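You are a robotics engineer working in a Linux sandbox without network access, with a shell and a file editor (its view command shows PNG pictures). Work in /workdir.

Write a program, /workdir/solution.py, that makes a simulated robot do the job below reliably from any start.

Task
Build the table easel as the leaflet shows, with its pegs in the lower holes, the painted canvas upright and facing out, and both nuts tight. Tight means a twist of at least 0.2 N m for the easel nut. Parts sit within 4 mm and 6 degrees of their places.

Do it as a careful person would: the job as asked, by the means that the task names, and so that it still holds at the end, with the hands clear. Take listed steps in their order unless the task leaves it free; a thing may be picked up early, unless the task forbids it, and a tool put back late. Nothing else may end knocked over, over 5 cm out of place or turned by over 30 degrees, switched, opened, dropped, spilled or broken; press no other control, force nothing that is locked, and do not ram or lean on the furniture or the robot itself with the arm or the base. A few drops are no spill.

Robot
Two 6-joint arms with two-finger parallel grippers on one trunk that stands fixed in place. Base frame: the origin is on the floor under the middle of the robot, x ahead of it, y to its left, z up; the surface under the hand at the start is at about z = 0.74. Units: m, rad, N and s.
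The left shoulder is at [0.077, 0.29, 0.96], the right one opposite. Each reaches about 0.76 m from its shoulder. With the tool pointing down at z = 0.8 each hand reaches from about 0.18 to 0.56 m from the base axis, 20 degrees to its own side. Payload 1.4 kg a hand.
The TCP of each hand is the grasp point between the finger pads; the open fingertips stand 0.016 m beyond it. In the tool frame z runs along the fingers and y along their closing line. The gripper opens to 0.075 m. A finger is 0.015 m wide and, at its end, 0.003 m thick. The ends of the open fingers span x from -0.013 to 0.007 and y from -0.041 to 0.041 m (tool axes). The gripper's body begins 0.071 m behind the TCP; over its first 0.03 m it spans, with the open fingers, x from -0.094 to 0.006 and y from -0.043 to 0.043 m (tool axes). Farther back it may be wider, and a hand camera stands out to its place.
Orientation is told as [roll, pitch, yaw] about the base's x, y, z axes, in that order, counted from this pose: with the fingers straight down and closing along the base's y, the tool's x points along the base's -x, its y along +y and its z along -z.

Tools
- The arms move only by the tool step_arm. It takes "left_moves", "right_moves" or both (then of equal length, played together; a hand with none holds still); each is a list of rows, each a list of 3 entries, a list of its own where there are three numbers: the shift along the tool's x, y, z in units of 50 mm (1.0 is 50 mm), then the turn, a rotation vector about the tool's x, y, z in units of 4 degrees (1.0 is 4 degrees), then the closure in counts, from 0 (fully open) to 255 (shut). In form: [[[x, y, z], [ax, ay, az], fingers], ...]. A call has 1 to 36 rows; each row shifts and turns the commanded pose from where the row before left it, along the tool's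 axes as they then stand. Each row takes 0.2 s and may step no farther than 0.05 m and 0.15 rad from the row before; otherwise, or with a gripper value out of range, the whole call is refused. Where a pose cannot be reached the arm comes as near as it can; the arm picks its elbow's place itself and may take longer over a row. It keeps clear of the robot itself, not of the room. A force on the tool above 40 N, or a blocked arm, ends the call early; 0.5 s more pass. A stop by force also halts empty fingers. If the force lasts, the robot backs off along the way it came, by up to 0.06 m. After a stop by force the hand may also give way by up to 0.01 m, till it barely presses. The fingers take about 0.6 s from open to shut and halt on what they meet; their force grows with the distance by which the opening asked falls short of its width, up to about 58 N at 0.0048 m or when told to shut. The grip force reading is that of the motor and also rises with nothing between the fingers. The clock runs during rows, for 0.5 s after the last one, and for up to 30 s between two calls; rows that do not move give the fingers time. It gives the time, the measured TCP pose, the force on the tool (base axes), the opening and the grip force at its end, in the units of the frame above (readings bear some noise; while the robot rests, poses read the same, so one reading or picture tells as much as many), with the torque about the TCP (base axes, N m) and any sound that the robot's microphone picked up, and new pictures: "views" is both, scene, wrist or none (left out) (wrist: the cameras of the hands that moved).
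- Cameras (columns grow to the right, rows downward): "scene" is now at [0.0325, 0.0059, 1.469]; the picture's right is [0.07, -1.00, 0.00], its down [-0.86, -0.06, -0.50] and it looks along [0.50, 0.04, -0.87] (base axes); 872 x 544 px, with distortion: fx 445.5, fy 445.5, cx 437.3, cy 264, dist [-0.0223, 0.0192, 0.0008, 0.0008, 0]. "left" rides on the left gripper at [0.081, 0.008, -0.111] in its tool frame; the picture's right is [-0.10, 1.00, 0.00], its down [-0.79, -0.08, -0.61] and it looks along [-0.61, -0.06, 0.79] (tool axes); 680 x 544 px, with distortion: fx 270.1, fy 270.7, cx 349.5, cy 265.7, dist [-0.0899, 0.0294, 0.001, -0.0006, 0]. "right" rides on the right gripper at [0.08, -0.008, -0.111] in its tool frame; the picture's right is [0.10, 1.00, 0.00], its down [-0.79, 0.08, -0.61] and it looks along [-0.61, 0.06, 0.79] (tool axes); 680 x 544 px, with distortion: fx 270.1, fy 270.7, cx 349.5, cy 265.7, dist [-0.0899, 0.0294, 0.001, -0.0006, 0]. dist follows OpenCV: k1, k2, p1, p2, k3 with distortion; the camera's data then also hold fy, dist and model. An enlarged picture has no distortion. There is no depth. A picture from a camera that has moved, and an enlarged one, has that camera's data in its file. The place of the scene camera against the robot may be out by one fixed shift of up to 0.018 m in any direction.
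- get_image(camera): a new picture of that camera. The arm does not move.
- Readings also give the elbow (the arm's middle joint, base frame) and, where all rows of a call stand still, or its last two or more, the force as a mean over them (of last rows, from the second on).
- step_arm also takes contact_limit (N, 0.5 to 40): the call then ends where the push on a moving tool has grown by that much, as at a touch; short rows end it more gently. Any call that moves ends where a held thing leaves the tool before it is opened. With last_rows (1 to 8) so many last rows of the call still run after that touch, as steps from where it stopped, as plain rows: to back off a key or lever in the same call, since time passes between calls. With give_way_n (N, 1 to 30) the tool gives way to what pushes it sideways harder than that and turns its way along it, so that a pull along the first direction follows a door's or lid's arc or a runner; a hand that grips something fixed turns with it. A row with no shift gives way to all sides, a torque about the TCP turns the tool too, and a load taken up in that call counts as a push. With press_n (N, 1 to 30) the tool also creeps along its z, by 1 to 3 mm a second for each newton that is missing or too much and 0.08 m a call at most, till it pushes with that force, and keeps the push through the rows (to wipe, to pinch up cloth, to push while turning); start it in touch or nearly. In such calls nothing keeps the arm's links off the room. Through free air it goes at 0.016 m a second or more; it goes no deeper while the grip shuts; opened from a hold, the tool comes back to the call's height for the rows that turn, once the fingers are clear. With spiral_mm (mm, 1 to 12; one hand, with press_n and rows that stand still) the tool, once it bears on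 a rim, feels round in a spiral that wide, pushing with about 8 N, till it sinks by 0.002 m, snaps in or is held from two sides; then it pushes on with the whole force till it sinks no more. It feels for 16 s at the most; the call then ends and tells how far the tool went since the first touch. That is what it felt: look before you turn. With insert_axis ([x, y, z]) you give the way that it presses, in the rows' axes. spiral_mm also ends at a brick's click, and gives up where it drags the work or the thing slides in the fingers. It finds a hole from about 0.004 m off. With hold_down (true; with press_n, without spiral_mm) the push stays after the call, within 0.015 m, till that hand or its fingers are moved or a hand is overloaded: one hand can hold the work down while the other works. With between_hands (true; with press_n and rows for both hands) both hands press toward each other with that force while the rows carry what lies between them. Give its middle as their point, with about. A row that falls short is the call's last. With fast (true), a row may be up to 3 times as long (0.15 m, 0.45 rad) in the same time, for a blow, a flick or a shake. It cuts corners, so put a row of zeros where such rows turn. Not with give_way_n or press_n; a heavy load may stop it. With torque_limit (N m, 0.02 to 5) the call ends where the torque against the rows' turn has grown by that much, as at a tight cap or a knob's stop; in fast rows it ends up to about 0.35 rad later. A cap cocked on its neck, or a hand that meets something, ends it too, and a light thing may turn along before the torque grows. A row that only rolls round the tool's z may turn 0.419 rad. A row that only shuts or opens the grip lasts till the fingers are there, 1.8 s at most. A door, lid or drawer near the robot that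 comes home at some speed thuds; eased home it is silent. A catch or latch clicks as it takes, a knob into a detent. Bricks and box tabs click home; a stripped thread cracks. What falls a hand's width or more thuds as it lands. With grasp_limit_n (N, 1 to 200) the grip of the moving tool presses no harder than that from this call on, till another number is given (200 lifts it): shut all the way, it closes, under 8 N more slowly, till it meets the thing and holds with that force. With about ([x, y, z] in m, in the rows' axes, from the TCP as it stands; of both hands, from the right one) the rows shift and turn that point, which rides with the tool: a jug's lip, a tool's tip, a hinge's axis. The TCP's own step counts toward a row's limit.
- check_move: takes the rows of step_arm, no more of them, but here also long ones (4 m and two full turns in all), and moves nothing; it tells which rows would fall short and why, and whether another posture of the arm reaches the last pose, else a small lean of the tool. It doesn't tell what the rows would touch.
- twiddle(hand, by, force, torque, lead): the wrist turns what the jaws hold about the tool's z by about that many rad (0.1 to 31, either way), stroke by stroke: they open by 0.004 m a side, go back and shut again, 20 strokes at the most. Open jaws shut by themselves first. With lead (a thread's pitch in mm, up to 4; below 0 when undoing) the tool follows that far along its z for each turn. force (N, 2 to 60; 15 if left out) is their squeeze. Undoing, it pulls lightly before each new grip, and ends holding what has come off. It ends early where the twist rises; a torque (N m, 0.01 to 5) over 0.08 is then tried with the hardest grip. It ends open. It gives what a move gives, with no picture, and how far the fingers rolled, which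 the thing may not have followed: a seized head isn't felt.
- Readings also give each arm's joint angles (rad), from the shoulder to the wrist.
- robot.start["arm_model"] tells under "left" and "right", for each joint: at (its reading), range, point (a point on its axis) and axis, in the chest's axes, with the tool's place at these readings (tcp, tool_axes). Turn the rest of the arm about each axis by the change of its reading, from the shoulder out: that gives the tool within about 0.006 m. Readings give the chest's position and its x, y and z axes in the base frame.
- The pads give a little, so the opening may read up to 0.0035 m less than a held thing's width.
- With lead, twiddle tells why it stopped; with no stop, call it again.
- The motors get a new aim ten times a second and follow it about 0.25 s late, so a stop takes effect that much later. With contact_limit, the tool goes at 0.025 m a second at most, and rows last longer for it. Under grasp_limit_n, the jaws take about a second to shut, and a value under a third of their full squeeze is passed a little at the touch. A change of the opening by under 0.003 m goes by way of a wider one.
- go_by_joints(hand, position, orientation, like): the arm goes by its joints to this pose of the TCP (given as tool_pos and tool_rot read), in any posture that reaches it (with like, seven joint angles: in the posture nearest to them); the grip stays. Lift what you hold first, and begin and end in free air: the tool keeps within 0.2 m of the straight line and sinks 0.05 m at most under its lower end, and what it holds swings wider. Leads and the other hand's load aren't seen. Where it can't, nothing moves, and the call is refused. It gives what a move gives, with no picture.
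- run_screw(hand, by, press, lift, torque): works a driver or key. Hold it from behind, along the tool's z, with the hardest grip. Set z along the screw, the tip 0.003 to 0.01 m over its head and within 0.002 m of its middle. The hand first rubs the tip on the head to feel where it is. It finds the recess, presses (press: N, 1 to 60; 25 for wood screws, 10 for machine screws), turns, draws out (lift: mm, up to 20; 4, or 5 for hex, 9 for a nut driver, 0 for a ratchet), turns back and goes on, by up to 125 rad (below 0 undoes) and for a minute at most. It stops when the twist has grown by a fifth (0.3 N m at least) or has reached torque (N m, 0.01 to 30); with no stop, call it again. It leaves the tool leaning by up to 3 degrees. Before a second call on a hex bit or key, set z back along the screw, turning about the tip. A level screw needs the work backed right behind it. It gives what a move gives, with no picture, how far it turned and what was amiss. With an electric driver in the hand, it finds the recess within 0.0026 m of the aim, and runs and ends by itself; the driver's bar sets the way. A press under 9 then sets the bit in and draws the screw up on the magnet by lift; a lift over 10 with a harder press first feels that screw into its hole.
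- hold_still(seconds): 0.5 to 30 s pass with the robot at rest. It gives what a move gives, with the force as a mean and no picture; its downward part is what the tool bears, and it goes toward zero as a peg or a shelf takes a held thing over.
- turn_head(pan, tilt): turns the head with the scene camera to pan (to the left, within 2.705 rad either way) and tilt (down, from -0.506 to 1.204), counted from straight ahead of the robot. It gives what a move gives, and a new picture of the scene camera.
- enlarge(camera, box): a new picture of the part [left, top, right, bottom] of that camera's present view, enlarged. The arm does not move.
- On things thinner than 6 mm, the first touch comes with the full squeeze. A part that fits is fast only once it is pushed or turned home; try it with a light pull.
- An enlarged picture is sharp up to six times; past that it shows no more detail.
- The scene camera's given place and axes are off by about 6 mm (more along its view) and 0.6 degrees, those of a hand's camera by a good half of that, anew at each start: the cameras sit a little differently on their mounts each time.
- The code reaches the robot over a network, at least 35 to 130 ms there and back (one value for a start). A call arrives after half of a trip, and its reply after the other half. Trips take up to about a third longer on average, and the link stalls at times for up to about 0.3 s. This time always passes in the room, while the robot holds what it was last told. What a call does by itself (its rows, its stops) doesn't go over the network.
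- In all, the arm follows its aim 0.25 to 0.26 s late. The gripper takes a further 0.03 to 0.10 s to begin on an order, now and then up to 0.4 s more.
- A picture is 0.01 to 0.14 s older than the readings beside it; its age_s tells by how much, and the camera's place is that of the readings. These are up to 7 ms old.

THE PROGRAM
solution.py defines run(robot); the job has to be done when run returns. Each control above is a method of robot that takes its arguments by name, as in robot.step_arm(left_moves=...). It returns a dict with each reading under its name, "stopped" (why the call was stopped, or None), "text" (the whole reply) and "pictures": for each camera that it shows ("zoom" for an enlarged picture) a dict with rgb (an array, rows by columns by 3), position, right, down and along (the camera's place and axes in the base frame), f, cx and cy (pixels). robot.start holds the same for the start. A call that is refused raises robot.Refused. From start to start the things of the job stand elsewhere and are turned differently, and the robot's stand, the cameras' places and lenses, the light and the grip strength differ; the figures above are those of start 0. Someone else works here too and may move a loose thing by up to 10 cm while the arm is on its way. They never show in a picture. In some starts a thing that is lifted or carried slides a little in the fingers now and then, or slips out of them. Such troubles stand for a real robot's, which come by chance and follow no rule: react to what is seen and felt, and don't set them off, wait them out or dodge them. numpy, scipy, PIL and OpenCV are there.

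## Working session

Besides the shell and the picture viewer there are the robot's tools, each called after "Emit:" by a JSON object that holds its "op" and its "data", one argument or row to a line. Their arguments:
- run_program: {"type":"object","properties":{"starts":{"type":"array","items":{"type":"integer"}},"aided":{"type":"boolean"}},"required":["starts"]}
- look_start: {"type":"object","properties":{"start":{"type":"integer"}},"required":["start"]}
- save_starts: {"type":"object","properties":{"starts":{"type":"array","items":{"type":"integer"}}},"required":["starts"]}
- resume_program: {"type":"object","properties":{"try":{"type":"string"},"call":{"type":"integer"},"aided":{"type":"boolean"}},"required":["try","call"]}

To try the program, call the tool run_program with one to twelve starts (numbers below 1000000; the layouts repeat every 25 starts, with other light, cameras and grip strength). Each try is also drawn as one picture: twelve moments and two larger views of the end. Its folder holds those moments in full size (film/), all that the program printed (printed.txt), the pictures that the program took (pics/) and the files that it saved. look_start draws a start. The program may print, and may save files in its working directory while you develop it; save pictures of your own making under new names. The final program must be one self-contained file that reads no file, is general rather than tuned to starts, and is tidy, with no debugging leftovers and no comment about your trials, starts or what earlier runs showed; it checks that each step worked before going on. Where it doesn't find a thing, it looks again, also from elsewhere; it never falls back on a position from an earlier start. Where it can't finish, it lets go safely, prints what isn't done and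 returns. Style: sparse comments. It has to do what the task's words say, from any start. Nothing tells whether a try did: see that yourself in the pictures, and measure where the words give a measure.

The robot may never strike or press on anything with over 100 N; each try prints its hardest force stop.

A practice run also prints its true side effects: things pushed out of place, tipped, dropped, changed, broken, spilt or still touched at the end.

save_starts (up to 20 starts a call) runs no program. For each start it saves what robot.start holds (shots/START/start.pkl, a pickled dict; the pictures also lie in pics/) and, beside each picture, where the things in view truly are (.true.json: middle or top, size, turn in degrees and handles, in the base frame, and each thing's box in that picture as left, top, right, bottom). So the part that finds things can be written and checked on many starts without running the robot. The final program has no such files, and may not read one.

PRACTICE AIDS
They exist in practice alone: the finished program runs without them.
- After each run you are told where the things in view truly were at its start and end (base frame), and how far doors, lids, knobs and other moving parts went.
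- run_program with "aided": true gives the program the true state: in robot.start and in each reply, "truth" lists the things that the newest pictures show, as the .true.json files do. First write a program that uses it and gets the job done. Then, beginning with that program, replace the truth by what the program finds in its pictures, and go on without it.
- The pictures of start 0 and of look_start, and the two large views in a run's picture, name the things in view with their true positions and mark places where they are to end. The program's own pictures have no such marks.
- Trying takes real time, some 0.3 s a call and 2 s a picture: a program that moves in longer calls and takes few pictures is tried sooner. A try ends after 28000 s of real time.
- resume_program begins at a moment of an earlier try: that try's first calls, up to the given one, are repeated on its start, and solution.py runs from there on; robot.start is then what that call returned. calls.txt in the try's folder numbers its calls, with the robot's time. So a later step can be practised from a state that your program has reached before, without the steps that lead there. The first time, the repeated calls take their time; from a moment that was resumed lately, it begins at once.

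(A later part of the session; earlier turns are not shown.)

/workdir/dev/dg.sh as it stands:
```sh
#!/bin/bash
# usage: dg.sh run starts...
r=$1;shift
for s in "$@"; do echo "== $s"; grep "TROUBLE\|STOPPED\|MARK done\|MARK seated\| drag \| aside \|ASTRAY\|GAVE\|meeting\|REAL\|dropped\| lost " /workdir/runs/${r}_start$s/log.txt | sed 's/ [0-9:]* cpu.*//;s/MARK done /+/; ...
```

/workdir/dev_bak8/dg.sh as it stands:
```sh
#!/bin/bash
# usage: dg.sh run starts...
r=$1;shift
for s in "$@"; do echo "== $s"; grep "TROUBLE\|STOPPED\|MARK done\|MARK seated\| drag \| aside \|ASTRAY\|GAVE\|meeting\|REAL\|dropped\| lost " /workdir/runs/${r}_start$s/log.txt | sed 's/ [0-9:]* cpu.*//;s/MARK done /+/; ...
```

```bash
cd /workdir/dev; ./dg.sh 042 100 102 104 106 108 110 111 113 116 117 120 122 | cut -c1-1500; sed -n 278,300p job.py; cat body.py
```

```text
== 100
; as-foot-l; aside; DRAG-ledge-l; aside; DRAG-ledge-l; aside; DRAG-ledge-l; aside; 189:315s +rail; 222:360s +foot*2; 294:477s +upright*2; 376:613s +peg*2; DRAG-ledge-l; aside; DRAG-ledge-l; aside; as-ledge-l; 514:835s !a part is not where it was; as-ledge-l; 539:878s !ledge lies otherwise than it seemed; as-ledge-l; 544:883s !a part is not where it was; as-ledge-l; 593:991s !ledge lies otherwise than it seemed; 594:991s !no grasp was found for ledge; DRAG-ledge-l; 619:1040s !a part is not where it was; as-ledge-l; 644:1080s !ledge lies otherwise than it seemed; as-ledge-l; 649:1085s !ledge lies otherwise than it seemed;     try:j.build();j.note('ASTRAY',j.astray()); GAVE UP
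== 102
; as-foot-l; aside; as-nut-r; aside; 129:254s +rail; 159:293s +foot*2; 249:437s +upright*2; 404:652s +peg*2; as-ledge-l; aside; 641:958s +ledge; 706:1076s +canvas; as-head-l; aside; STOP held thing left t; 746:1146s !head slipped out of fingers; dropped head [0.5345 0.2299 0.9944]; 838:1258s +head; 1264:1658s !nut does not take thread; 1459:1830s !a move of left arm is out of reach; REAL TIME UP
== 104
; as-nut-r; aside; 76:148s +rail; as-foot-r; aside; 133:236s +foot*2; 207:360s +upright*2; as-peg-r; aside; 316:533s +peg; as-peg-r; aside; 393:649s +peg; as-ledge-l; STOP held thing left t; 408:686s !ledge slipped out of fingers; dropped ledge [0.3959 0.4543 0.809 ]; 476:780s +ledge; 514:852s +canvas; 522:877s !head lies otherwise than it seemed; as-head-l; aside; 614:1009s !head does not go home; 715:1144s +head; STOP held thing left t; 730:1175s !nut slipped out of fingers; dropped nut [ 0.3076 -0.0361  0.9414]; 756:1217s !fingers missed nut; 774:1255s !nut lies otherwise than it seemed; 789:1291s !a move of right arm is out of reach; 909:1452s !a move of left arm is out of reach*4;     try:j.build();j.note('ASTRAY',j.astray()); STOP held thing left t; STOP force on tool cha; GAVE UP
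== 106
; as-ledge-r; aside; DRAG-head-l; aside; DRAG-head-l; aside; DRAG-head-l; aside; 190:341s +rail; as-foot-r; aside; 253:440s +foot*2; 333:573s +upright*2; 440:742s +peg*2; 580:939s +ledge; lost right None; 671:1104s +canvas; DRAG-head-l; aside; DRAG-head-l; aside; DRAG-head-l; aside; as-head-l; aside; 910:1467s !head does not go in*2; 1180:1820s +head; REAL TIME UP
== 108
; as-ledge-l; aside; as-foot-r; aside; 106:196s +rail; 153:260s +foot; as-foot-r; aside; 214:344s +foot; 250:397s +upright*2; 361:552s +peg*2; 474:718s +ledge; 537:812s !fingers did not get around canvas; 575:872s +canvas; 626:948s +head; 697:1046s !right arm was stopped: out of reach; 699:1048s !row 1 steps farther than a row can; nothing moved*7;     try:j.build();j.note('ASTRAY',j.astray()); STOP force on tool cha; GAVE UP
== 110
; as-ledge-l; aside; as-foot-l; aside; as-nut-l; aside; DRAG-rail-r; aside; DRAG-rail-r; aside; DRAG-rail-r; aside; DRAG-rail-r; STOP force on tool pas; 222:404s !right arm was stopped: stopped in row 5 (right hand): force on tool passed its limit at 40 N (readings are from after stop); commanded pose is now measured one; DRAG-rail-r; aside; DRAG-rail-r; aside; DRAG-rail-r; aside; DRAG-rail-r; STOP force on tool pas; 328:585s !right arm was stopped: stopped in row 7 (right hand): force on tool passed its limit at 40 N (readings are from after stop); commanded pose is now measured one; DRAG-rail-r; STOP force on tool pas; 343:602s !right arm was stopped: stopped in row 7 (right hand): force on tool passed its limit at 40 N (readings are from after stop); commanded pose is now measured one; DRAG-rail-r; aside; DRAG-rail-r; STOP force on tool pas; 391:678s !right arm was stopped: stopped in row 5 (right hand): force on tool passed its limit at 40 N (readings are from after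 stop); commanded pose is now measured one; DRAG-rail-r; STOP force on tool pas; 406:696s !right arm was stopped: stopped in row 5 (right hand): force on tool passed its limit at 40 N (readings are from after stop); commanded pose is now measured one; DRAG-rail-r; aside; DRAG-rail-r; STOP force on tool pas; 451:768s !right arm was stopped: stopped in row 5 (right hand): force on tool passed its limit at 40 N (readings are from after stop); commanded pose is now measured one; DRAG-rail-r; aside; DRAG-rail-r; asi
== 111
; as-foot-l; aside; as-nut-r; aside; 128:237s +rail; 160:277s +foot*2; 259:414s +upright*2; 359:566s +peg*2; as-ledge-l; aside; 496:775s +ledge; fetch meeting; 594:959s !a move of left arm is out of reach*8;     try:j.build();j.note('ASTRAY',j.astray()); GAVE UP
== 113
; as-foot-l; aside; as-foot-l; aside; DRAG-ledge-l; aside; DRAG-ledge-l; aside; 161:306s +rail; 189:346s +foot*2; 249:421s +upright*2; 353:571s +peg*2; 485:775s +ledge; 544:904s +canvas; as-head-l; aside; 621:1020s +head; STOP torque grew by am; seated; 891:1441s +nut; STOP torque grew by am; seated; 1120:1840s +nut; ASTRAY []
== 116
; 54:104s +rail; 93:160s +foot*2; 164:293s +upright*2; 251:437s !peg does not go home; 300:494s !peg has not stayed in its place; 322:535s !a part is not where it was; 380:612s !peg has not stayed in its place; 401:655s !a part is not where it was; 434:721s !no grasp was found for peg*3;     try:j.build();j.note('ASTRAY',j.astray()); GAVE UP
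== 117
; DRAG-foot-l; aside; as-foot-l; 66:135s !a part is not where it was; as-foot-l; aside; as-foot-l; aside; 144:253s +rail; 192:322s +foot*2; 252:404s +upright*2; 354:551s +peg*2; as-ledge-l; 411:658s !ledge lies otherwise than it seemed; as-ledge-l; aside; 491:772s +ledge; 491:772s !no grasp was found for canvas*8;     try:j.build();j.note('ASTRAY',j.astray()); GAVE UP
== 120
; as-foot-r; aside; as-ledge-r; aside; 122:229s +rail; 151:279s +foot; as-foot-r; aside; 206:359s +foot; 240:411s +upright*2; as-peg-r; aside; 350:572s +peg; as-peg-r; aside; 416:674s +peg; 468:752s +ledge; 511:825s +canvas; as-head-l; aside; 573:922s +head; STOP torque grew by am; seated; 829:1310s +nut; STOP torque grew by am; seated; 1026:1653s +nut; ASTRAY []
== 122
; as-foot-r; aside; as-head-r; aside; 105:180s +rail; 137:239s +foot*2; 209:359s +upright*2; 307:510s +peg*2; as-ledge-l; aside; 432:711s +ledge; 493:806s +canvas; 546:885s +head; 590:961s !right arm was stopped: out of reach*2; STOP torque grew by am; seated; 792:1302s +nut; 850:1380s !right arm was stopped: out of reach; 854:1384s !row 1 steps farther than a row can; nothing moved*7;     try:j.build();j.note('ASTRAY',j.astray()); STOP force on tool cha; GAVE UP
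            entered = self.miss(arm)[2] < mouth - 0.003
            if level:
                self.shaken(1.5)
                if not entered:
                    self.touching(arm)
                miss = self.inspect(arm, mouth)
                entered = entered and miss[2] < mouth - 0.003 and np.abs(miss[:2]).max() < 0.002
            if entered:
                return
        raise Trouble('the %s does not go in' % self.slot.kind)

    def home(self, arm, force):
        """Pushes a part that has entered all the way in."""
        while (stage := self.miss(arm)[2] - 0.025) > 0.008:
            if self.shove(arm, stage, 0.5) > stage + 0.006 and self.shove(arm, stage, force, 1) > stage + 0.006:
                raise Trouble('the %s sticks on its way' % self.slot.kind)
        left = self.shove(arm, 0, min(1, force / 2))
        for share, wiggle in ((0.5, 0), (1, 1), (1, 2)):
            if left > 0.0012:
                left = self.shove(arm, 0, share * force, wiggle)
        if left > 0.003:
            raise Trouble('the %s does not go home' % self.slot.kind)

from parts import *
from scipy.spatial.distance import cdist


def finger_balls():
    balls = []
    for z in (14.4, 10, 5, 0, -6, -13, -21, -30, -41, -54):
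        r = 1.6 + (14.4 - z) * 0.13
        near = np.interp(z, (-50, 16), (12, 4)) - r
        far = np.interp(z, (-54, -36, 16), (-96, -62, -10)) + r * 1.3
        balls += [(x, r, z, r) for x in np.linspace(near, far, 2 + int((near - far) / max(6, 1.6 * r)))]
    return np.array(balls) / 1000


FINGER = finger_balls()
PALM = np.array([(x, y, -77, 12) for x in np.linspace(-85, -2, 6) for y in np.linspace(-38, 38, 6)]
                + [(-82, 0, -98, 19), (-44, 0, -108, 33), (-44, 0, -136, 33), (-44, 0, -166, 36)]
                + [(x, 0, -119, 8) for x in range(-5, 70, 11)] + [(82, y, -113, 17) for y in (-7, 7)]) / 1000


def hand_balls(opening):
    one = FINGER + (0, opening / 2, 0, 0)
    return np.vstack([one, one * (1, -1, 1, 1), PALM])


def link_balls(side, q):
    _, P, A = chain(side, q)
    motor = P[4] + 0.062 * A[4]
    links = [(P[0] - 0.04 * EZ, P[1], 2, 0.055), (P[1], P[2], 6, 0.046), (P[2], P[3], 7, 0.046), (P[3], motor, 3, 0.04)]
    return np.vstack([np.c_[np.linspace(a, b, n), np.full(n, r)] for a, b, n, r in links])


def moved(T, balls):
    return np.c_[apply(T, balls[:, :3]), balls[:, 3]]


def clearance(balls, solids, limit=0.05, floor=TABLE):
    """The least distance from the balls to the floor and to the solids, given as (pose, shape)."""
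    least = min(limit, (balls[:, 2] - balls[:, 3]).min() - floor)
    for T, shape in solids:
        P = (balls[:, :3] - T[:3, 3]) @ T[:3, :3]
        box = np.linalg.norm(np.maximum(np.maximum(shape.low - P, P - shape.high), 0), axis=1) - balls[:, 3]
        near = box < max(least, 1e-9)
        if near.any():
            least = min(least, np.maximum(shape.distance(P[near]) - balls[near, 3], np.where(box[near] > 0, box[near], -1)).min())
    return least


def surface_balls(shape):
    """Small balls that cover a solid's edges and faces."""
    step = max(0.004, shape.radius / 11)
    grid = np.stack(np.meshgrid(*[np.linspace(a, b, 2 + int((b - a) / step / 1.5)) for a, b in zip(shape.low, shape.high)]), -1)
    grid = grid.reshape(-1, 3)
    P = np.vstack([shape.points, shape.P, grid[np.abs(shape.distance(grid)) < 1e-4]])
    P = P[np.unique(np.round(P / step), axis=0, return_index=True)[1]]
    return np.c_[P, np.full(len(P), 0.0005)]


SKIN = {kind: surface_balls(shape) for kind, shape in SHAPES.items()}


def ball_gap(a, b, limit):
    for _ in range(2):
        low, high = (b[:, :3] - b[:, 3:]).min(0) - limit, (b[:, :3] + b[:, 3:]).max(0) + limit
        a, b = b, a[((a[:, :3] + a[:, 3:] > low) & (a[:, :3] - a[:, 3:] < high)).all(1)]
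        if not len(b):
            return limit
    return min(limit, (cdist(a[:, :3], b[:, :3]) - a[:, 3:] - b[:, 3]).min())


class Balls:
    """An arm as something that hides what lies behind it."""
    halo = 0.003

    def __init__(self, balls):
        self.balls = balls

    def hides(self, P, eye, grow=0.):
        C, r = self.balls[:, :3] - eye, self.balls[:, 3] + grow
        apart = (C * C).sum(1)
        use = apart > (r + 0.012) ** 2
        far = np.linalg.norm(P - eye, axis=1)[:, None]
        along = (P - eye) @ C[use].T / far
        t = np.clip(along, 0, far)
        return (apart[use] - 2 * t * along + t * t < r[use] ** 2).any(1)
```

```bash
cd /workdir/dev; sed -n 296,346p plan.py; cd ../runs; sed -n '/MARK done head/,$p' 042_start104/log.txt | cut -c1-200 | sed -n '1,100p' | grep -v "^ \|Traceback"
```

```text
        super().__init__(robot)
        self.slots, self.site, self.failures, self.moves = easel_slots(), None, collections.Counter(), collections.Counter()

    @property
    def easel(self):
        return self.slots[0].part.world if self.slots[0].part else self.site

    def solids(self, but=()):
        return [t.solid for t in self.things if t not in but] + self.fixtures

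    def room(self, arm, but=()):
        return Room(arm, self.solids(list(but) + [arm.held]), self.other(arm).balls())

    def loose(self, kind=None):
        built = [s.part for s in self.slots] + self.boards
        return [t for t in self.things if t not in built and kind in (None, t.kind)]

    def built_before(self, slot, easel):
        solids = [(easel @ s.T, SHAPES[s.kind]) for s in self.slots[:self.slots.index(slot)]]
        return solids + [t.solid for t in self.boards + self.loose('canvas') * (slot.kind != 'canvas')] + self.fixtures

    def endings(self, slot, easel, beside=()):
        """The cost of putting a slot's part in, for each arm and grasp that can."""
        found = {}
        for arm in self.arms:
            room = Room(arm, self.built_before(slot, easel) + [t.solid for t in beside])
            costs = {}
            for grasp in GRASPS[slot.kind]:
                key = round(grasp.T[2, 0], 3) if slot.kind == 'nut' else grasp
                if key not in costs:
                    costs[key] = min(slot.cost(room, easel, turn @ grasp.T, grasp.open - 0.004) for turn in slot.turns)
                if costs[key] < NEVER:
                    found[arm, grasp] = costs[key] + grasp.cost
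        return found

    def holds(self, kind, W, pairs, but=(), enough=999, more=()):
        """The cost of taking a part from W, or of putting it there, for those of the arms and grasps that can."""
        found, around = {}, self.solids(but) + list(more)
        for arm in self.arms:
            grasps = [g for a, final in pairs if a is arm for g in [final] + PINCHES.get(final, [])]
            tools = W @ np.reshape([g.T for g in grasps], (-1, 4, 4))
            room = Room(arm, around + [(W, SHAPES[kind])])
            for k in np.flatnonzero((strain(arm.side, inv(arm.base.T) @ tools, 0.02) < NEVER) & (tools[:, 2, 2] < -0.2)):
                grasp, T = grasps[k], tools[k]
                cost = room.cost(T, grasp.open)
                if cost < NEVER and room.way_out(T, grasp.open) is not None and self.lift(Room(arm, around), kind, W, grasp) is not None:
                    found[arm, grasp] = cost + grasp.cost - grasp.final.cost + self.failures[arm, grasp.final]
                    if len(found) >= enough:
                        return found
        return found

715 1144s MARK done head 11:23:25 cpu 108 rss 289
715 1144s fetch nut left 1.036 32 [-0.0024  0.0089  0.0197] [ 0.1053 -0.3929 -0.9135]
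725 1167s take nut [-0.3 0.9 -0.2|-0.2 0.2 -0.1]
727 1169s width 0.0244 0.0257
729 1171s feel 0.5 [-0.3 0.0 -0.2|0.1 0.4 -0.1]
729 1171s MARK holds nut 11:23:57 cpu 109 rss 289
730 1175s STOPPED step_arm stopped in row 12 (left hand): the held thing left the tool; the commanded pose is now the measured one
730 1175s SOUND ['heard: thud']
730 1175s TROUBLE the nut slipped out of the fingers
730 1175s MARK trouble 11:24:03 cpu 110 rss 289
733 1177s dropped nut [ 0.3076 -0.0361  0.9414]
735 1178s relocate True [0.4299 0.1022 0.7398] 0.4519
735 1178s MARK recovered 11:24:08 cpu 110 rss 289
744 1191s found [('nut', array([0.261 , 0.014 , 0.7495]))] missing []
744 1191s fetch nut left 2.036 16 [-0.0142  0.      0.0168] [ 0.766   0.     -0.6428]
751 1212s take nut [-1.0 -0.6 -1.2|-0.1 0.0 -0.2]
753 1214s width 0 0.0257
756 1217s TROUBLE the fingers missed the nut
756 1217s MARK trouble 11:24:53 cpu 114 rss 289
760 1221s relocate True [0.4299 0.1023 0.7399] 0.451
760 1221s MARK recovered 11:24:58 cpu 114 rss 289
769 1234s found [('nut', array([ 0.2468, -0.0242,  0.7605]))] missing []
769 1234s fetch nut left 2.062 16 [-0.0137  0.0037  0.0168] [ 0.7399 -0.1983 -0.6428]
774 1255s TROUBLE the nut lies otherwise than it seemed
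774 1255s MARK trouble 11:25:39 cpu 118 rss 289
775 1255s relocate True [0.4299 0.1024 0.7399] 0.4495
775 1255s MARK recovered 11:25:41 cpu 119 rss 289
775 1255s fetch nut right 2.383 15 [-0.01    0.01    0.0168] [ 0.5417 -0.5417 -0.6428]
785 1287s take nut [0.7 1.2 -0.7|-0.3 0.1 0.0]
787 1289s width 0.0248 0.0257
789 1291s feel 0.5 [-0.2 0.1 -0.5|0.2 -0.1 -0.4]
789 1291s MARK holds nut 11:26:24 cpu 121 rss 289
789 1291s TROUBLE a move of the right arm is out of reach
789 1291s MARK trouble 11:26:24 cpu 121 rss 289
792 1293s relocate True [0.43   0.1022 0.7399] 0.4504
796 1310s feel 0.5 [0.1 -0.0 -0.1|0.1 0.0 -0.1]
800 1314s down [2.2 -0.6 1.0|0.0 -0.6 -0.1]
804 1318s MARK recovered 11:27:19 cpu 129 rss 289
804 1318s fetch nut left 1.087 32 [0.     0.0092 0.0197] [-0.     -0.4067 -0.9135]
814 1348s take nut [-0.2 0.7 -1.0|-0.0 0.1 -0.0]
816 1350s width 0.0248 0.0257
818 1352s feel 0.5 [-0.1 -0.0 -0.3|-0.2 0.2 0.1]
818 1352s MARK holds nut 11:27:58 cpu 131 rss 289
821 1360s feel 0.5 [0.1 -0.0 -0.1|-0.1 -0.1 0.1]
822 1360s vantage 3.116 1.344 9
826 1371s MARK over nut 11:28:32 cpu 132 rss 289
829 1372s seen [-2.5 4.7 12.5|-1.1 -0.2 1.9] 0
833 1375s seen [-1.5 -2.0 11.7|0.5 -0.3 -0.3] 0
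836 1376s seen [0.1 -0.5 13.5|-0.0 -0.0 -0.4] 0
842 1384s shove 6.1 1.5 0 [0.2 -0.1 5.7|0.1 0.1 -0.0] [-2.5  1.2 -0.6]
847 1394s relocate False [0.4294 0.1025 0.7399] 0.4492
849 1394s height [124.1563 -57.5776  18.7472] [ 64.5049 -57.8936   1.4054] 0 3
849 1394s pulled 0.0045 [64.5 -57.9 2.5|15.6 -19.2 -161.8] [ 1.4 -1.  -0.9]
856 1404s seen [7.3 5.5 9.7|2.4 -3.3 0.2] 1
857 1404s relocate False [0.4294 0.1025 0.7399] 0.4491
866 1409s seen [4.8 1.2 9.2|1.7 -1.5 -0.6] 0
872 1413s seen [5.0 3.1 9.7|1.3 -1.7 0.3] 1
873 1413s relocate False [0.4289 0.1057 0.7399] 0.4685
881 1418s seen [4.4 4.2 11.8|1.9 -3.5 0.2] 1
882 1418s relocate False [0.4288 0.1057 0.7399] 0.4683
898 1434s shove 6.1 1.5 0 [3.0 5.1 7.9|1.2 -1.3 0.1] [-3.2  2.8  3.5]
904 1443s relocate False [0.4783 0.0765 0.7415] 0.7142
907 1443s height [59.5196  2.4364 21.9087] [ 13.7333 -13.3901   5.7304] 2 1
907 1443s pulled 0.0045 [11.0 -11.2 9.2|0.9 -4.5 -172.7] [-0.1 -1.3 -3.8]
909 1452s TROUBLE a move of the left arm is out of reach
909 1452s MARK trouble 11:32:16 cpu 139 rss 289
911 1454s TROUBLE a move of the left arm is out of reach
911 1454s MARK trouble 11:32:20 cpu 139 rss 289
913 1456s TROUBLE a move of the left arm is out of reach
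913 1456s MARK trouble 11:32:25 cpu 139 rss 289
915 1458s TROUBLE a move of the left arm is out of reach
915 1458s MARK trouble 11:32:29 cpu 139 rss 289
arm.Trouble: a move of the left arm is out of reach

915 1458s MARK failed 11:32:29 cpu 139 rss 289
918 1468s STOPPED step_arm stopped in row 35 (left hand): the held thing left the tool; the commanded pose is now the measured one
920 1473s STOPPED step_arm stopped in row 15 (left hand): the force on the tool changed by as much as was asked; the commanded pose now lies on the row's line, as far along as the tool got
930 1495s GAVE UP
```

```bash
cd /workdir/runs; sed -n '/MARK done head/,$p' 042_start120/log.txt | cut -c1-160 | grep -v twist | head -60;  sed -n '/MARK done head/,$p' 042_start122/log.txt | cut -c1-160 | grep -v "twist\|stroke\|^ " | head -70
```

```text
573 922s MARK done head 11:17:06 cpu 91 rss 227
573 922s fetch nut right 2.026 25 [-0.0123 -0.0071  0.0168] [ 0.6634  0.383  -0.6428]
582 944s take nut [0.1 0.4 0.3|0.1 -0.3 -0.2]
584 946s width 0.0241 0.0257
586 948s feel 0.5 [-1.1 0.2 -0.1|0.2 2.8 -0.5]
586 948s MARK holds nut 11:17:30 cpu 92 rss 227
590 960s feel 0.5 [-0.3 0.0 0.5|0.0 0.4 -0.2]
591 960s vantage 7.11 1.051 45
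595 971s MARK over nut 11:18:08 cpu 94 rss 227
599 973s seen [-0.4 -0.3 9.5|-0.0 0.0 0.3] 0
607 981s shove 6.1 1.5 0 [-0.3 -0.8 5.7|-0.3 0.2 -0.0] [-3.  -1.9 -1.6]
611 984s height [61.1101  0.7064 19.1769] [ 0.2044 -0.2444  5.5502] 3 0
611 984s pulled 0.0045 [0.2 -0.2 6.1|-0.6 0.5 -31.1] [-0.5 -2.4 -4.9]
614 987s MARK started 11:18:45 cpu 95 rss 227
614 987s twirl left 2.119 [-0.4067  0.     -0.9135]
623 1007s height [61.0623  0.8536 19.1983] [-0.0909 -0.0965  5.9662] 2 0
629 1014s height [61.0763  0.8336 19.402 ] [-0.0987 -0.108   6.2215] 2 0
634 1022s stroke -2.113 0.0251
639 1029s height [61.0371  1.0283 19.2714] [-0.1394  0.0131  6.1009] 2 0
642 1036s stroke -2.113 0.0251
647 1042s height [61.0006  1.0485 18.5294] [-0.1696  0.048   5.3908] 2 0
650 1049s stroke -2.111 0.0251
655 1056s height [61.0037  0.9964 18.1636] [-0.173   0.0278  5.0355] 2 0
659 1063s stroke -2.113 0.0251
664 1070s height [60.9692  1.2109 17.8906] [-0.1978  0.1471  4.804 ] 2 0
669 1078s stroke -2.119 0.0251
674 1085s height [60.9796  1.1425 17.3224] [-0.1957  0.1284  4.234 ] 2 0
677 1091s stroke -2.115 0.0254
682 1097s height [60.9828  1.1396 17.0676] [-0.1922  0.1335  3.9853] 2 0
685 1104s stroke -2.113 0.0254
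690 1111s height [60.99    1.1347 16.8019] [-0.1889  0.1438  3.7382] 2 0
693 1117s stroke -2.116 0.0254
698 1124s height [61.0227  1.1226 16.4312] [-0.175   0.1576  3.3751] 2 0
701 1130s stroke -2.12 0.0251
706 1137s height [61.0223  1.085  15.7947] [-0.1747  0.1714  2.7394] 2 0
709 1143s stroke -2.119 0.0251
714 1150s height [61.0706  0.9125 15.7727] [-0.1492  0.0876  2.7012] 2 0
717 1156s stroke -2.116 0.0251
722 1163s height [61.1236  0.8266 15.5143] [-0.1234  0.0606  2.4372] 2 0
725 1169s stroke -2.118 0.0248
730 1176s height [61.2413  0.7762 15.5803] [-0.0656  0.0334  2.5009] 2 0
733 1182s stroke -2.116 0.0251
738 1190s height [61.1677  0.5179 14.22  ] [-0.1069 -0.0269  1.12  ] 2 0
745 1200s stroke -2.114 0.0248
750 1206s height [61.0854  0.3925 13.6167] [-0.1546 -0.0618  0.512 ] 2 0
755 1215s stroke -2.117 0.0248
760 1221s height [61.0108  0.2091 13.0515] [-0.1907 -0.1264 -0.0713] 2 0
764 1228s stroke -2.117 0.0248
769 1235s height [60.9716  0.1633 12.9433] [-0.207  -0.1432 -0.1868] 2 0
772 1241s stroke -2.113 0.0248
777 1248s height [60.8798  0.0006 12.3138] [-0.2627 -0.1904 -0.8347] 2 0
783 1254s STOPPED step_arm stopped in row 7 (left hand): the torque grew by the amount asked; the commanded pose is now the measured one
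783 1254s stroke -0.7634 0.0248
783 1254s MARK seated 11:25:44 cpu 100 rss 227
786 1258s steady right 1.145 [ 0.     -0.0354  0.0229] [ 0.     0.5   -0.866]
794 1273s take foot [-0.3 -0.4 0.4|0.4 0.1 0.1]
798 1277s presses [-0.5 0.2 0.1|-0.0 -0.2 -0.0] [0.7 0.8 7.7] 0.0314
803 1281s height [60.6912 -0.3201 11.8346] [-0.3415 -0.3061 -1.2317] 2 0
829 1310s MARK done nut 11:27:44 cpu 101 rss 227
841 1330s found [('nut', array([ 0.6081, -0.3432,  0.747 ]))] missing []
546 885s MARK done head 11:16:18 cpu 78 rss 227
546 885s fetch nut right 1.64 40 [-0.0066 -0.0115  0.0178] [ 0.3473  0.6016 -0.7193]
559 917s take nut [-0.3 -0.4 -0.1|0.1 -0.2 0.0]
561 918s width 0.0241 0.0257
563 920s feel 0.5 [-0.4 0.2 -0.2|-0.2 -0.2 0.1]
563 920s MARK holds nut 11:16:52 cpu 80 rss 227
567 932s feel 0.5 [-0.1 0.0 0.1|-0.0 0.1 0.0]
568 932s vantage 6.969 1.018 45
571 942s MARK over nut 11:17:22 cpu 82 rss 227
574 944s seen [-0.2 0.9 12.0|0.0 0.6 0.1] 0
579 947s seen [0.1 -0.6 13.1|-0.0 -0.0 0.4] 0
582 951s shove 6.1 1.5 0 [-0.7 1.1 5.9|0.3 0.1 0.0] [-4.9 -2.1  0.5]
586 956s height [60.3195  1.649  18.8759] [0.5337 0.0827 6.8547] 3 0
586 956s pulled 0.0045 [0.5 0.1 8.0|-0.4 0.3 -91.0] [ 0.9 -0.2 -1. ]
589 959s MARK started 11:18:00 cpu 84 rss 227
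589 959s twirl left 2.293 [-0.7431  0.     -0.6691]
590 961s TROUBLE the right arm was stopped: out of reach
590 961s MARK trouble 11:18:02 cpu 84 rss 227
597 968s TROUBLE the right arm was stopped: out of reach
597 968s MARK trouble 11:18:09 cpu 84 rss 227
607 988s relocate True [ 0.4201 -0.0091  0.7398] 0.1802
607 988s MARK recovered 11:18:26 cpu 84 rss 227
607 988s twirl left 2.293 [-0.7431  0.     -0.6691]
612 994s height [60.2401  1.2609 18.9297] [ 0.2439 -0.6744  7.2811] 3 0
619 1003s height [60.123   1.4357 18.8432] [ 0.1281 -0.5051  7.2237] 2 0
627 1018s height [60.0626  1.4607 18.3178] [ 0.0724 -0.4243  6.7142] 2 0
635 1032s height [60.0017  1.5076 17.8767] [ 0.0355 -0.3662  6.2721] 2 0
643 1047s height [59.9494  1.5827 17.5711] [ 0.0049 -0.3012  5.9708] 2 0
651 1063s height [59.9481  1.3706 17.272 ] [ 0.0033 -0.382   5.6566] 2 0
659 1078s height [59.9293  1.2013 16.9138] [-0.0057 -0.4423  5.2772] 2 0
667 1094s height [59.8874  1.1655 16.5668] [-0.029  -0.438   4.9256] 2 0
675 1110s height [59.8374  1.1874 16.204 ] [-0.057  -0.401   4.5655] 2 0
683 1126s height [59.7339  0.9923 15.7517] [-0.1018 -0.4489  4.0901] 2 0
692 1140s height [59.6791  1.0181 15.503 ] [-0.1347 -0.4288  3.8395] 2 0
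700 1156s height [59.6055  1.1616 15.2908] [-0.1758 -0.3341  3.6512] 2 0
710 1174s height [59.4329  1.3934 14.932 ] [-0.2638 -0.1793  3.3143] 2 0
720 1191s height [59.4299  1.2964 14.654 ] [-0.269  -0.1973  3.0269] 2 0
728 1206s height [59.3305  1.086  14.1549] [-0.3173 -0.2585  2.5108] 2 0
737 1223s height [59.2919  1.0508 14.3694] [-0.3387 -0.2842  2.7183] 2 0
746 1239s height [59.3953  0.9121 14.5615] [-0.2935 -0.3576  2.8901] 2 0
749 1246s STOPPED step_arm stopped in row 11 (left hand): the torque grew by the amount asked; the commanded pose is now the measured one
749 1246s MARK seated 11:25:36 cpu 89 rss 227
752 1249s steady right 1.138 [ 0.     -0.0354  0.0229] [ 0.     0.5   -0.866]
760 1266s take foot [-0.3 -1.1 0.4|0.4 -0.2 0.0]
764 1270s presses [-0.3 -0.1 0.9|0.0 0.1 0.0] [-1.3 -0.6  6.4] 0.0314
769 1275s height [59.5368  0.9282 13.3241] [-0.1662 -0.3839  1.5452] 2 0
792 1302s MARK done nut 11:27:24 cpu 90 rss 227
792 1302s fetch nut right 1.449 7 [-0.0102 -0.0059  0.0188] [ 0.509   0.2939 -0.809 ]
803 1326s take nut [-0.7 0.3 -0.9|-0.1 0.1 -0.0]
805 1327s width 0.0244 0.0257
808 1329s feel 3 [-3.0 0.2 -1.7|0.1 9.2 -0.4]
808 1329s MARK holds nut 11:27:56 cpu 91 rss 227
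811 1338s feel 0.5 [0.1 0.0 -0.1|0.0 0.2 -0.1]
812 1338s vantage 1.287 0.9482 45
815 1348s MARK over nut 11:28:28 cpu 93 rss 227
819 1350s seen [-0.3 4.2 15.0|0.2 -0.4 -0.6] 0
824 1353s seen [0.9 2.0 11.6|-0.2 -0.2 -0.3] 0
829 1356s seen [-0.7 1.0 11.4|-0.1 0.0 -0.3] 0
833 1357s seen [-0.5 0.1 12.2|0.0 -0.1 -0.4] 0
837 1362s shove 6.1 1.5 0 [-1.3 -0.1 6.9|0.1 0.0 -0.1] [-2.3 -1.5 -0.1]
841 1367s height [-62.2505   4.1171  27.3078] [0.8365 1.006  8.6293] 3 0
841 1367s pulled 0.0045 [0.8 1.1 7.0|0.1 0.9 -108.0] [-0.4 -2.1 -2.9]
847 1373s seen [-0.3 0.6 9.3|0.3 0.4 -0.4] 0
849 1376s shove 6.1 1.5 0 [-0.8 0.8 8.4|0.3 0.3 -0.2] [ 0.7 -0.1  4.5]
850 1380s TROUBLE the right arm was stopped: out of reach
850 1380s MARK trouble 11:29:55 cpu 96 rss 227
854 1384s TROUBLE row 1 steps farther than a row can; nothing moved
854 1384s MARK trouble 11:30:03 cpu 96 rss 227
857 1386s TROUBLE row 1 steps farther than a row can; nothing moved
857 1386s MARK trouble 11:30:09 cpu 96 rss 227
```

```bash
cd /workdir/runs; awk '/^--- 84[2-5] /,/^--- 846 /' 042_start104/replies.txt | grep -v "^right\|chest\|head pan" | cut -c1-420 | head -60; awk '/^--- 850 /,/^--- 851 /' 042_start122/replies.txt | cut -c1-400| grep -v "chest\|head pan"; grep -c "" 042_start104/calls.txt; sed -n 843,845p 042_start104/calls.txt | cut -c1-300; cat ../dev/kin.py | sed -n 95,160p
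```

```text
--- 842 step_arm
time_s: 1383.8
left_tool_pos: [0.4798, 0.0937, 1.0179]
left_tool_rot: [-0.282, -0.339, 0.825]
left_wrist_force: [-2.5, 1.2, -0.6]
left_mean force: [-2.81, 1.83, -0.96]
left_moment: [-0.03, -0.02, 0.01]
left_gripper_width: 0.0248
left_grasp_force: 50.3
left_joint angles: [0.452, 0.506, 0.0, 1.061, 1.196, 1.796, 1.185]
left_elbow: [0.193, 0.2348, 1.1911]
left joints allow a turn about the tool's z of: [3.316, -0.873]
--- 843 step_arm
time_s: 1389.2
left_tool_pos: [0.5383, 0.096, 1.0177]
left_tool_rot: [0.44, -0.459, -2.266]
left_wrist_force: [-3.8, 1.4, -2.0]
left_moment: [0.3, 0.24, -0.06]
left_gripper_width: 0.0251
left_grasp_force: 49.4
left_joint angles: [0.302, 0.798, 0.0, 0.613, 1.443, 1.009, -1.773]
left_elbow: [0.2591, 0.2379, 1.1439]
left joints allow a turn about the tool's z of: [0.175, 0.0]
--- 844 step_arm
time_s: 1393.7
left_tool_pos: [0.5671, 0.0911, 1.0248]
left_tool_rot: [0.545, -0.408, -2.328]
left_wrist_force: [1.4, -1.0, -0.9]
left_moment: [0.06, -0.19, 0.05]
left_gripper_width: 0.0251
left_grasp_force: 50.3
left_joint angles: [0.295, 0.878, 0.0, 0.468, 1.417, 1.005, -1.808]
left_elbow: [0.274, 0.2351, 1.1291]
left joints allow a turn about the tool's z of: [0.175, 0.0]
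--- 850 step_arm
time_s: 1400.7
left_tool_pos: [0.4824, 0.1008, 1.0207]
left_tool_rot: [-0.271, -0.374, 0.835]
left_wrist_force: [-3.1, 1.9, -3.2]
left_moment: [0.09, -0.12, -0.06]
left_gripper_width: 0.0241
left_grasp_force: 49.9
left_joint angles: [0.45, 0.506, 0.0, 1.051, 1.208, 1.834, 1.182]
left_elbow: [0.1932, 0.236, 1.191]
left joints allow a turn about the tool's z of: [3.316, -0.698]
--- 851 go_by_joints
time_s: 1401.5
left_tool_pos: [0.4824, 0.1007, 1.0208]
left_tool_rot: [-0.271, -0.372, 0.833]
left_wrist_force: [-2.3, 2.2, -2.3]
left_moment: [0.08, -0.07, 0.0]
left_gripper_width: 0.0241
left_grasp_force: 50.1
left_joint angles: [0.45, 0.506, 0.0, 1.049, 1.208, 1.834, 1.182]
left_elbow: [0.1932, 0.236, 1.191]
--- 852 step_arm
time_s: 1402.8
left_tool_pos: [0.482, 0.1001, 1.0218]
left_tool_rot: [-0.272, -0.37, 0.834]
left_wrist_force: [1.6, 0.9, -0.3]
--- 850 step_arm
time_s: 1380.0
left_tool_pos: [0.2952, 0.0516, 0.9937]
left_tool_rot: [-0.285, 0.635, 0.803]
left_wrist_force: [-0.5, 1.0, 0.2]
left_moment: [0.02, 0.02, -0.01]
left_gripper_width: 0.0749
left_grasp_force: 0.1
left_joint angles: [0.396, 0.168, 0.0, 1.845, 1.058, 0.885, 1.319]
left_elbow: [0.1188, 0.275, 1.22]
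right_tool_pos: [0.3426, -0.0154, 1.015]
right_tool_rot: [-0.155, -0.836, 0.084]
right_wrist_force: [0.0, -1.3, 1.4]
right_moment: [-0.01, 0.04, 0.04]
right_gripper_width: 0.0244
right_grasp_force: 39.1
right_joint angles: [1.014, 0.199, 0.0, 1.588, 0.911, 2.32, 0.824]
right_elbow: [0.0981, -0.239, 1.2191]
right hand out of reach, approached as far as the arm can: row 15 (row 15: the arm would meet the other arm; short by 0.002 m and 0.07 rad)
right joints allow a turn about the tool's z of: [1.222, 0.0]
--- 851 go_by_joints
930
843 1389.2 s step_arm
844 1393.7 s step_arm
845 1393.8 s enlarge
def fk(side, q):
    return chain(side, q)[0]


def jacobian(side, q):
    T, P, A = chain(side, q)
    return np.vstack([np.cross(A, T[:3, 3] - P).T, A.T])


def ik(side, T, margin=0.):
    """Elbow-up joint angles for a tool pose, or None."""
    R = T[:3, :3] @ DOWN
    w = T[:3, 3] + R @ (CRANK, 0, HAND) - (0.06, 0.3 * side, 0.96)
    q1 = math.atan2(w[1], w[0])
    M = rz(-q1) @ R
    q5 = -math.asin(max(-1., min(1., M[1, 2])))
    pitch = math.atan2(M[0, 2], M[2, 2])
    q6 = math.atan2(M[1, 0], M[1, 1])
    r = math.hypot(w[0], w[1]) - 0.02 + WRIST * math.sin(pitch)
    z = w[2] + WRIST * math.cos(pitch)
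    fore = math.hypot(FORE, FORE_UP)
    c = (r * r + z * z - UPPER ** 2 - fore ** 2) / (2 * UPPER * fore)
    if abs(c) > 1 or (margin > 0 and c > math.cos(min(0.45, 6 * margin))):
        return None
    bend = math.acos(c)
    q2 = math.atan2(r, z) - math.atan2(fore * math.sin(bend), UPPER + fore * c)
    q3 = bend - math.atan2(FORE, FORE_UP)
    q = np.array([q1, q2, q3, pitch - q2 - q3, q5, q6])
    if margin >= 0 and ((q < LOW + margin).any() or (q > HIGH - margin).any()):
        return None
    return q


def strain(side, T, least=0.05):
    """How near the ends of its joints an arm is at each of many tool poses; infinite where it has no room left."""
    R = T[:, :3, :3] @ DOWN
    x, y, z = (T[:, :3, 3] + R @ (CRANK, 0, HAND) - (0.06, 0.3 * side, 0.96)).T
    q1 = np.arctan2(y, x)
    across = np.cos(q1) * R[:, 1].T - np.sin(q1) * R[:, 0].T
    pitch = np.arctan2(np.cos(q1) * R[:, 0, 2] + np.sin(q1) * R[:, 1, 2], R[:, 2, 2])
    r, z, fore = np.hypot(x, y) - 0.02 + WRIST * np.sin(pitch), z + WRIST * np.cos(pitch), math.hypot(FORE, FORE_UP)
    bend = np.arccos(np.clip((r * r + z * z - UPPER ** 2 - fore ** 2) / (2 * UPPER * fore), -1, 1))
    q2, q3 = np.arctan2(r, z) - np.arctan2(fore * np.sin(bend), UPPER + fore * np.cos(bend)), bend - math.atan2(FORE, FORE_UP)
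    q = np.c_[q1, q2, q3, pitch - q2 - q3, -np.arcsin(np.clip(across[2], -1, 1)), np.arctan2(across[0], across[1])]
    margin = np.minimum(np.minimum(q - LOW, HIGH - q).min(1), (bend - 0.15) * 0.4)
    return np.where(margin > least, 0.06 / np.maximum(margin, least), np.inf)


def read_pose(reply, name):
    a = reply[name + '_tool_rot']
    return pose(rz(a[2]) @ ry(a[1]) @ rx(a[0]) @ DOWN, reply[name + '_tool_pos'])


def read_joints(reply, name):
    j, s = reply[name + '_joint angles'], SIDE[name]
    return np.array([-s * j[0], j[1], j[3] - np.pi / 2, j[4] - np.pi / 2, s * (j[5] - np.pi / 2), s * j[6]])


def euler_of(T):
    R = T[:3, :3] @ DOWN
    return [math.atan2(R[2, 1], R[2, 2]), -math.asin(max(-1., min(1., R[2, 0]))), math.atan2(R[1, 0], R[0, 0])]


def row_between(A, B, fingers):
    D = inv(A) @ B
    return [(D[:3, 3] / 0.05).tolist(), (rotvec(D[:3, :3]) / math.radians(4)).tolist(), int(fingers)]
```

```bash
cd /workdir/runs; sed -n '/MARK done head/,$p' 042_start102/log.txt | cut -c1-150 | grep -v "twist\|^ " | head -120
```

```text
838 1258s MARK done head 11:27:39 cpu 109 rss 285
838 1258s fetch nut left 1.374 18 [-0.0059  0.0102  0.0188] [ 0.2939 -0.509  -0.809 ]
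848 1285s take nut [0.1 0.2 1.0|0.0 -0.2 0.0]
850 1287s width 0.0244 0.0257
852 1289s feel 0.5 [-0.2 0.0 -0.6|0.0 -0.1 -0.0]
852 1289s MARK holds nut 11:28:16 cpu 111 rss 285
856 1301s feel 0.5 [0.0 0.0 -0.1|-0.0 0.0 0.0]
857 1301s vantage 6.445 1.302 11
861 1314s MARK over nut 11:29:02 cpu 113 rss 285
864 1316s seen [1.1 2.4 8.5|0.3 0.3 0.1] 0
869 1319s seen [-0.5 -0.4 12.1|-0.1 0.3 -0.5] 0
873 1324s shove 6.1 1.5 0 [0.7 0.5 6.8|0.0 -0.2 0.1] [0.8 0.8 3.2]
878 1328s height [59.0319  0.3911 24.2479] [ 0.156  -0.2678  9.7969] 3 0
878 1328s pulled 0.0045 [0.2 -0.3 8.0|-0.4 0.5 -108.9] [-3.7 -0.5 -2.2]
883 1335s seen [0.0 1.0 9.0|0.5 0.5 0.2] 0
889 1339s seen [-0.3 1.6 8.6|0.5 0.5 0.3] 0
895 1343s seen [-0.3 1.4 9.0|0.3 0.4 -0.2] 0
901 1347s seen [-0.7 1.3 8.9|0.3 0.5 -0.2] 0
915 1360s shove 6.1 1.5 0 [0.3 1.8 7.7|0.3 -0.3 0.0] [0.7 0.1 4.5]
920 1365s height [59.1237  0.2257 23.3143] [ 0.1098 -0.4248  8.807 ] 3 0
920 1365s pulled 0.0045 [0.1 -0.4 8.2|-0.3 0.9 -112.8] [-0.3 -0.3 -2. ]
925 1372s seen [-0.1 1.1 9.1|0.4 0.4 0.2] 0
931 1376s seen [-0.1 1.4 8.5|0.3 0.3 0.2] 0
937 1380s seen [-0.2 1.1 9.2|0.4 0.3 0.2] 0
943 1384s seen [-0.2 1.2 9.0|0.3 0.3 0.0] 0
957 1397s shove 6.1 1.5 0 [-0.8 1.2 7.4|0.2 0.1 0.0] [ 1.1 -0.4  4. ]
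962 1402s height [59.1461  0.4349 23.6874] [ 0.1868 -0.2768  9.0102] 3 0
962 1402s pulled 0.0045 [0.2 -0.3 7.8|-0.1 0.9 -112.6] [-2.5  0.9 -2.7]
968 1410s seen [0.0 1.1 7.9|0.5 0.2 0.1] 0
974 1414s seen [-0.2 1.2 8.5|0.5 0.3 0.1] 0
980 1418s seen [-0.3 1.3 9.1|0.5 0.3 -0.1] 0
986 1422s seen [-0.2 1.4 9.1|0.5 0.3 -0.0] 0
1000 1435s shove 6.1 1.5 0 [0.4 1.7 8.0|0.4 -0.4 -0.0] [-0.6  1.1  2.6]
1005 1440s height [58.8861  0.571  24.2897] [0.1574 0.2287 9.5283] 3 0
1005 1440s pulled 0.0045 [0.2 0.2 8.1|-0.3 0.8 -111.1] [-3.1  0.1 -3.2]
1011 1447s seen [0.2 1.3 8.9|0.8 0.2 0.1] 0
1017 1451s seen [-0.3 2.3 8.7|0.8 0.2 0.0] 0
1023 1455s seen [-0.2 0.9 9.1|0.5 0.2 -0.0] 0
1033 1465s shove 6.1 1.5 0 [-0.7 2.3 8.8|0.5 -0.1 0.0] [1.1 0.2 5.5]
1038 1470s height [59.3418  0.7116 26.5794] [ 0.5509  0.451  11.7355] 3 0
1038 1470s pulled 0.0045 [0.6 0.5 11.6|-0.1 1.0 -111.5] [-2.3  0.7 -4.3]
1044 1477s seen [-0.0 2.1 8.7|0.6 0.3 -0.1] 0
1050 1481s seen [-0.5 1.2 9.4|0.4 0.2 0.2] 0
1056 1485s seen [-1.1 1.1 11.2|0.4 0.3 -0.1] 1
1057 1485s relocate True [0.4288 0.0521 0.7399] 0.3907
1065 1490s seen [-0.2 0.4 11.3|0.1 0.1 -0.1] 1
1066 1490s relocate True [0.4284 0.0524 0.7399] 0.3967
1078 1501s shove 6.1 1.5 0 [0.0 0.2 7.2|0.0 0.0 -0.0] [ 1.3 -0.6  2.5]
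1084 1506s relocate True [0.4282 0.0528 0.7399] 0.4039
1087 1506s height [57.3613 -3.6553 23.3173] [-1.2724 -3.9923  8.4937] 2 1
1087 1506s pulled 0.0045 [-1.3 -4.0 7.9|0.4 0.9 -111.9] [-2.7 -0.5 -3.2]
1093 1514s seen [0.3 -0.0 9.0|0.5 0.2 -0.1] 0
1103 1524s shove 6.1 1.5 0 [-0.5 1.5 8.7|0.2 0.0 -0.1] [-0.9  1.   2.2]
1109 1529s relocate True [0.4271 0.0543 0.7399] 0.4262
1112 1529s height [57.8325 -2.4375 23.9275] [-0.8385 -2.7645  9.1013] 2 1
1112 1529s pulled 0.0045 [-0.8 -2.8 9.7|0.2 0.9 -111.9] [-0.2 -1.4 -2.5]
1118 1538s seen [0.3 -2.6 9.3|0.6 0.5 -0.6] 0
1124 1542s seen [-1.1 -0.3 11.2|-0.1 0.2 0.2] 0
1129 1545s seen [-0.3 -0.5 10.5|0.0 0.2 -0.2] 0
1139 1555s shove 6.1 1.5 0 [-0.3 0.0 7.2|0.1 -0.0 -0.0] [ 0.2 -0.8  0.7]
1145 1560s relocate True [0.4254 0.0568 0.7399] 0.4496
1148 1560s height [58.5717 -0.6959 25.4576] [-0.1607 -0.9584 10.5986] 2 1
1148 1560s pulled 0.0045 [-0.2 -1.0 10.8|-0.1 0.4 -111.8] [-1.8 -1.  -4.1]
1154 1568s seen [0.2 1.4 10.3|0.4 -0.1 -0.1] 1
1155 1568s relocate True [0.4243 0.0576 0.7399] 0.4699
1163 1573s seen [-0.0 0.7 11.7|0.0 0.1 0.1] 1
1164 1573s relocate True [0.4241 0.0578 0.7399] 0.4734
1176 1584s shove 6.1 1.5 0 [-0.1 0.0 8.0|0.1 -0.0 -0.2] [0.3 0.4 0.9]
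1182 1588s relocate True [0.4241 0.0579 0.7399] 0.4703
1185 1588s height [58.3645 -2.1    23.9303] [-0.3269 -2.3655  9.0575] 2 1
1185 1588s pulled 0.0045 [-0.3 -2.4 9.3|-0.0 0.9 -111.1] [-2.5 -1.8 -2.5]
1190 1596s seen [0.1 1.8 11.6|0.3 0.1 0.3] 1
1191 1596s relocate True [0.4233 0.0587 0.7399] 0.4831
1203 1606s shove 6.1 1.5 0 [0.0 0.7 8.2|0.2 -0.2 -0.0] [-1.9  1.5  1.3]
1209 1612s relocate False [0.4231 0.0586 0.7399] 0.486
1212 1612s height [58.28   -1.2645 25.2412] [-0.4433 -1.5233 10.3563] 2 1
1212 1612s pulled 0.0045 [-0.4 -1.5 10.0|-0.2 0.5 -111.0] [-0.5 -0.5 -3.2]
1218 1620s seen [0.6 2.6 10.1|0.4 0.1 0.1] 1
1219 1620s relocate True [0.4211 0.06   0.7399] 0.5078
1227 1625s seen [-0.1 1.8 9.6|0.4 0.1 0.0] 0
1233 1629s seen [-0.4 3.3 8.9|0.8 0.3 0.2] 0
1239 1632s seen [-0.4 0.2 9.4|1.2 0.3 0.5] 0
1253 1646s shove 6.1 1.5 0 [-0.3 2.0 7.1|0.6 0.2 0.0] [ 2.3 -0.8  0.9]
1259 1651s relocate False [0.419  0.0625 0.7379] 0.5114
1262 1651s height [58.7719 -0.6672 23.604 ] [ 0.029  -0.9036  8.7093] 2 1
1262 1651s pulled 0.0045 [0.0 -0.9 10.0|-0.1 1.4 -112.1] [ 1.1 -2.3 -4.3]
1264 1658s TROUBLE the nut does not take the thread
1264 1658s MARK trouble 11:45:20 cpu 138 rss 285
1267 1661s shove 26 -0.5 0 [0.7 3.7 23.7|0.7 0.4 0.0] [-0.6 -0.9 -4.1]
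1271 1674s relocate False [0.4192 0.062  0.738 ] 0.5244
1271 1674s MARK recovered 11:46:11 cpu 139 rss 285
1274 1676s feel 0.5 [0.2 0.0 0.0|-0.0 -0.1 0.1]
1275 1676s vantage 6.044 1.223 7
1279 1688s MARK over nut 11:46:58 cpu 140 rss 285
1283 1691s seen [-0.1 3.2 16.0|0.8 -0.2 0.0] 1
1284 1691s relocate True [0.4191 0.0624 0.737 ] 0.5402
1292 1696s seen [-0.0 2.7 15.6|0.9 -0.1 -0.5] 1
1293 1696s relocate True [0.4193 0.0626 0.7373] 0.5389
1301 1700s seen [-2.0 0.0 13.1|1.1 -0.4 -0.5] 0
1307 1704s seen [0.2 1.2 13.1|0.8 -0.2 -0.3] 1
1308 1704s relocate True [0.4198 0.0627 0.7374] 0.5372
1324 1719s shove 6.1 1.5 0 [1.0 1.3 10.5|0.4 -0.5 -0.2] [-1.  -0.2  5.2]
1329 1728s relocate False [0.4198 0.0627 0.7374] 0.5372
1331 1728s height [ 94.967  -37.662   33.8565] [ 37.3636 -36.717   19.0296] 0 3
1331 1728s pulled 0.0045 [37.4 -36.7 19.0|8.1 -15.1 -142.1] [-2.  -0.8 -2.1]
1337 1737s seen [1.3 -4.3 10.7|-0.6 -0.2 -0.0] 1
1338 1737s relocate False [0.4198 0.0627 0.7374] 0.5372
1345 1741s seen [-31.8 -20.1 1.1|-0.2 0.6 -0.9] 0
1349 1744s seen [-1.8 0.8 9.3|0.4 0.7 -0.7] 0
1353 1746s seen [-0.1 0.3 11.1|-0.0 0.1 0.5] 0
1359 1753s shove 6.1 1.5 0 [-2.6 3.7 2.1|0.7 0.7 0.2] [-1.9  1.  -0.5]
1362 1754s seen [1.2 0.9 12.5|0.2 -0.1 0.9] 0
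1366 1757s seen [1.1 1.2 13.5|0.2 -0.2 0.9] 0
1371 1760s seen [-1.2 1.9 10.9|0.4 0.5 -0.3] 0
1375 1762s seen [-1.8 -3.1 11.8|-0.3 0.2 -0.9] 0
1383 1771s shove 6.1 1.5 0 [-3.7 6.3 0.7|1.1 0.9 0.3] [-2.8  1.  -1.4]
1387 1773s seen [-0.2 0.8 11.9|-0.1 -0.0 -0.2] 0
1393 1780s shove 6.1 1.5 0 [-2.2 5.7 -2.0|1.4 1.1 0.2] [-2.7  1.3 -1.4]
1396 1781s seen [1.0 -0.9 11.5|0.2 -0.2 0.1] 0
1400 1784s seen [-0.1 -1.3 13.0|-0.4 -0.2 -0.4] 0
```

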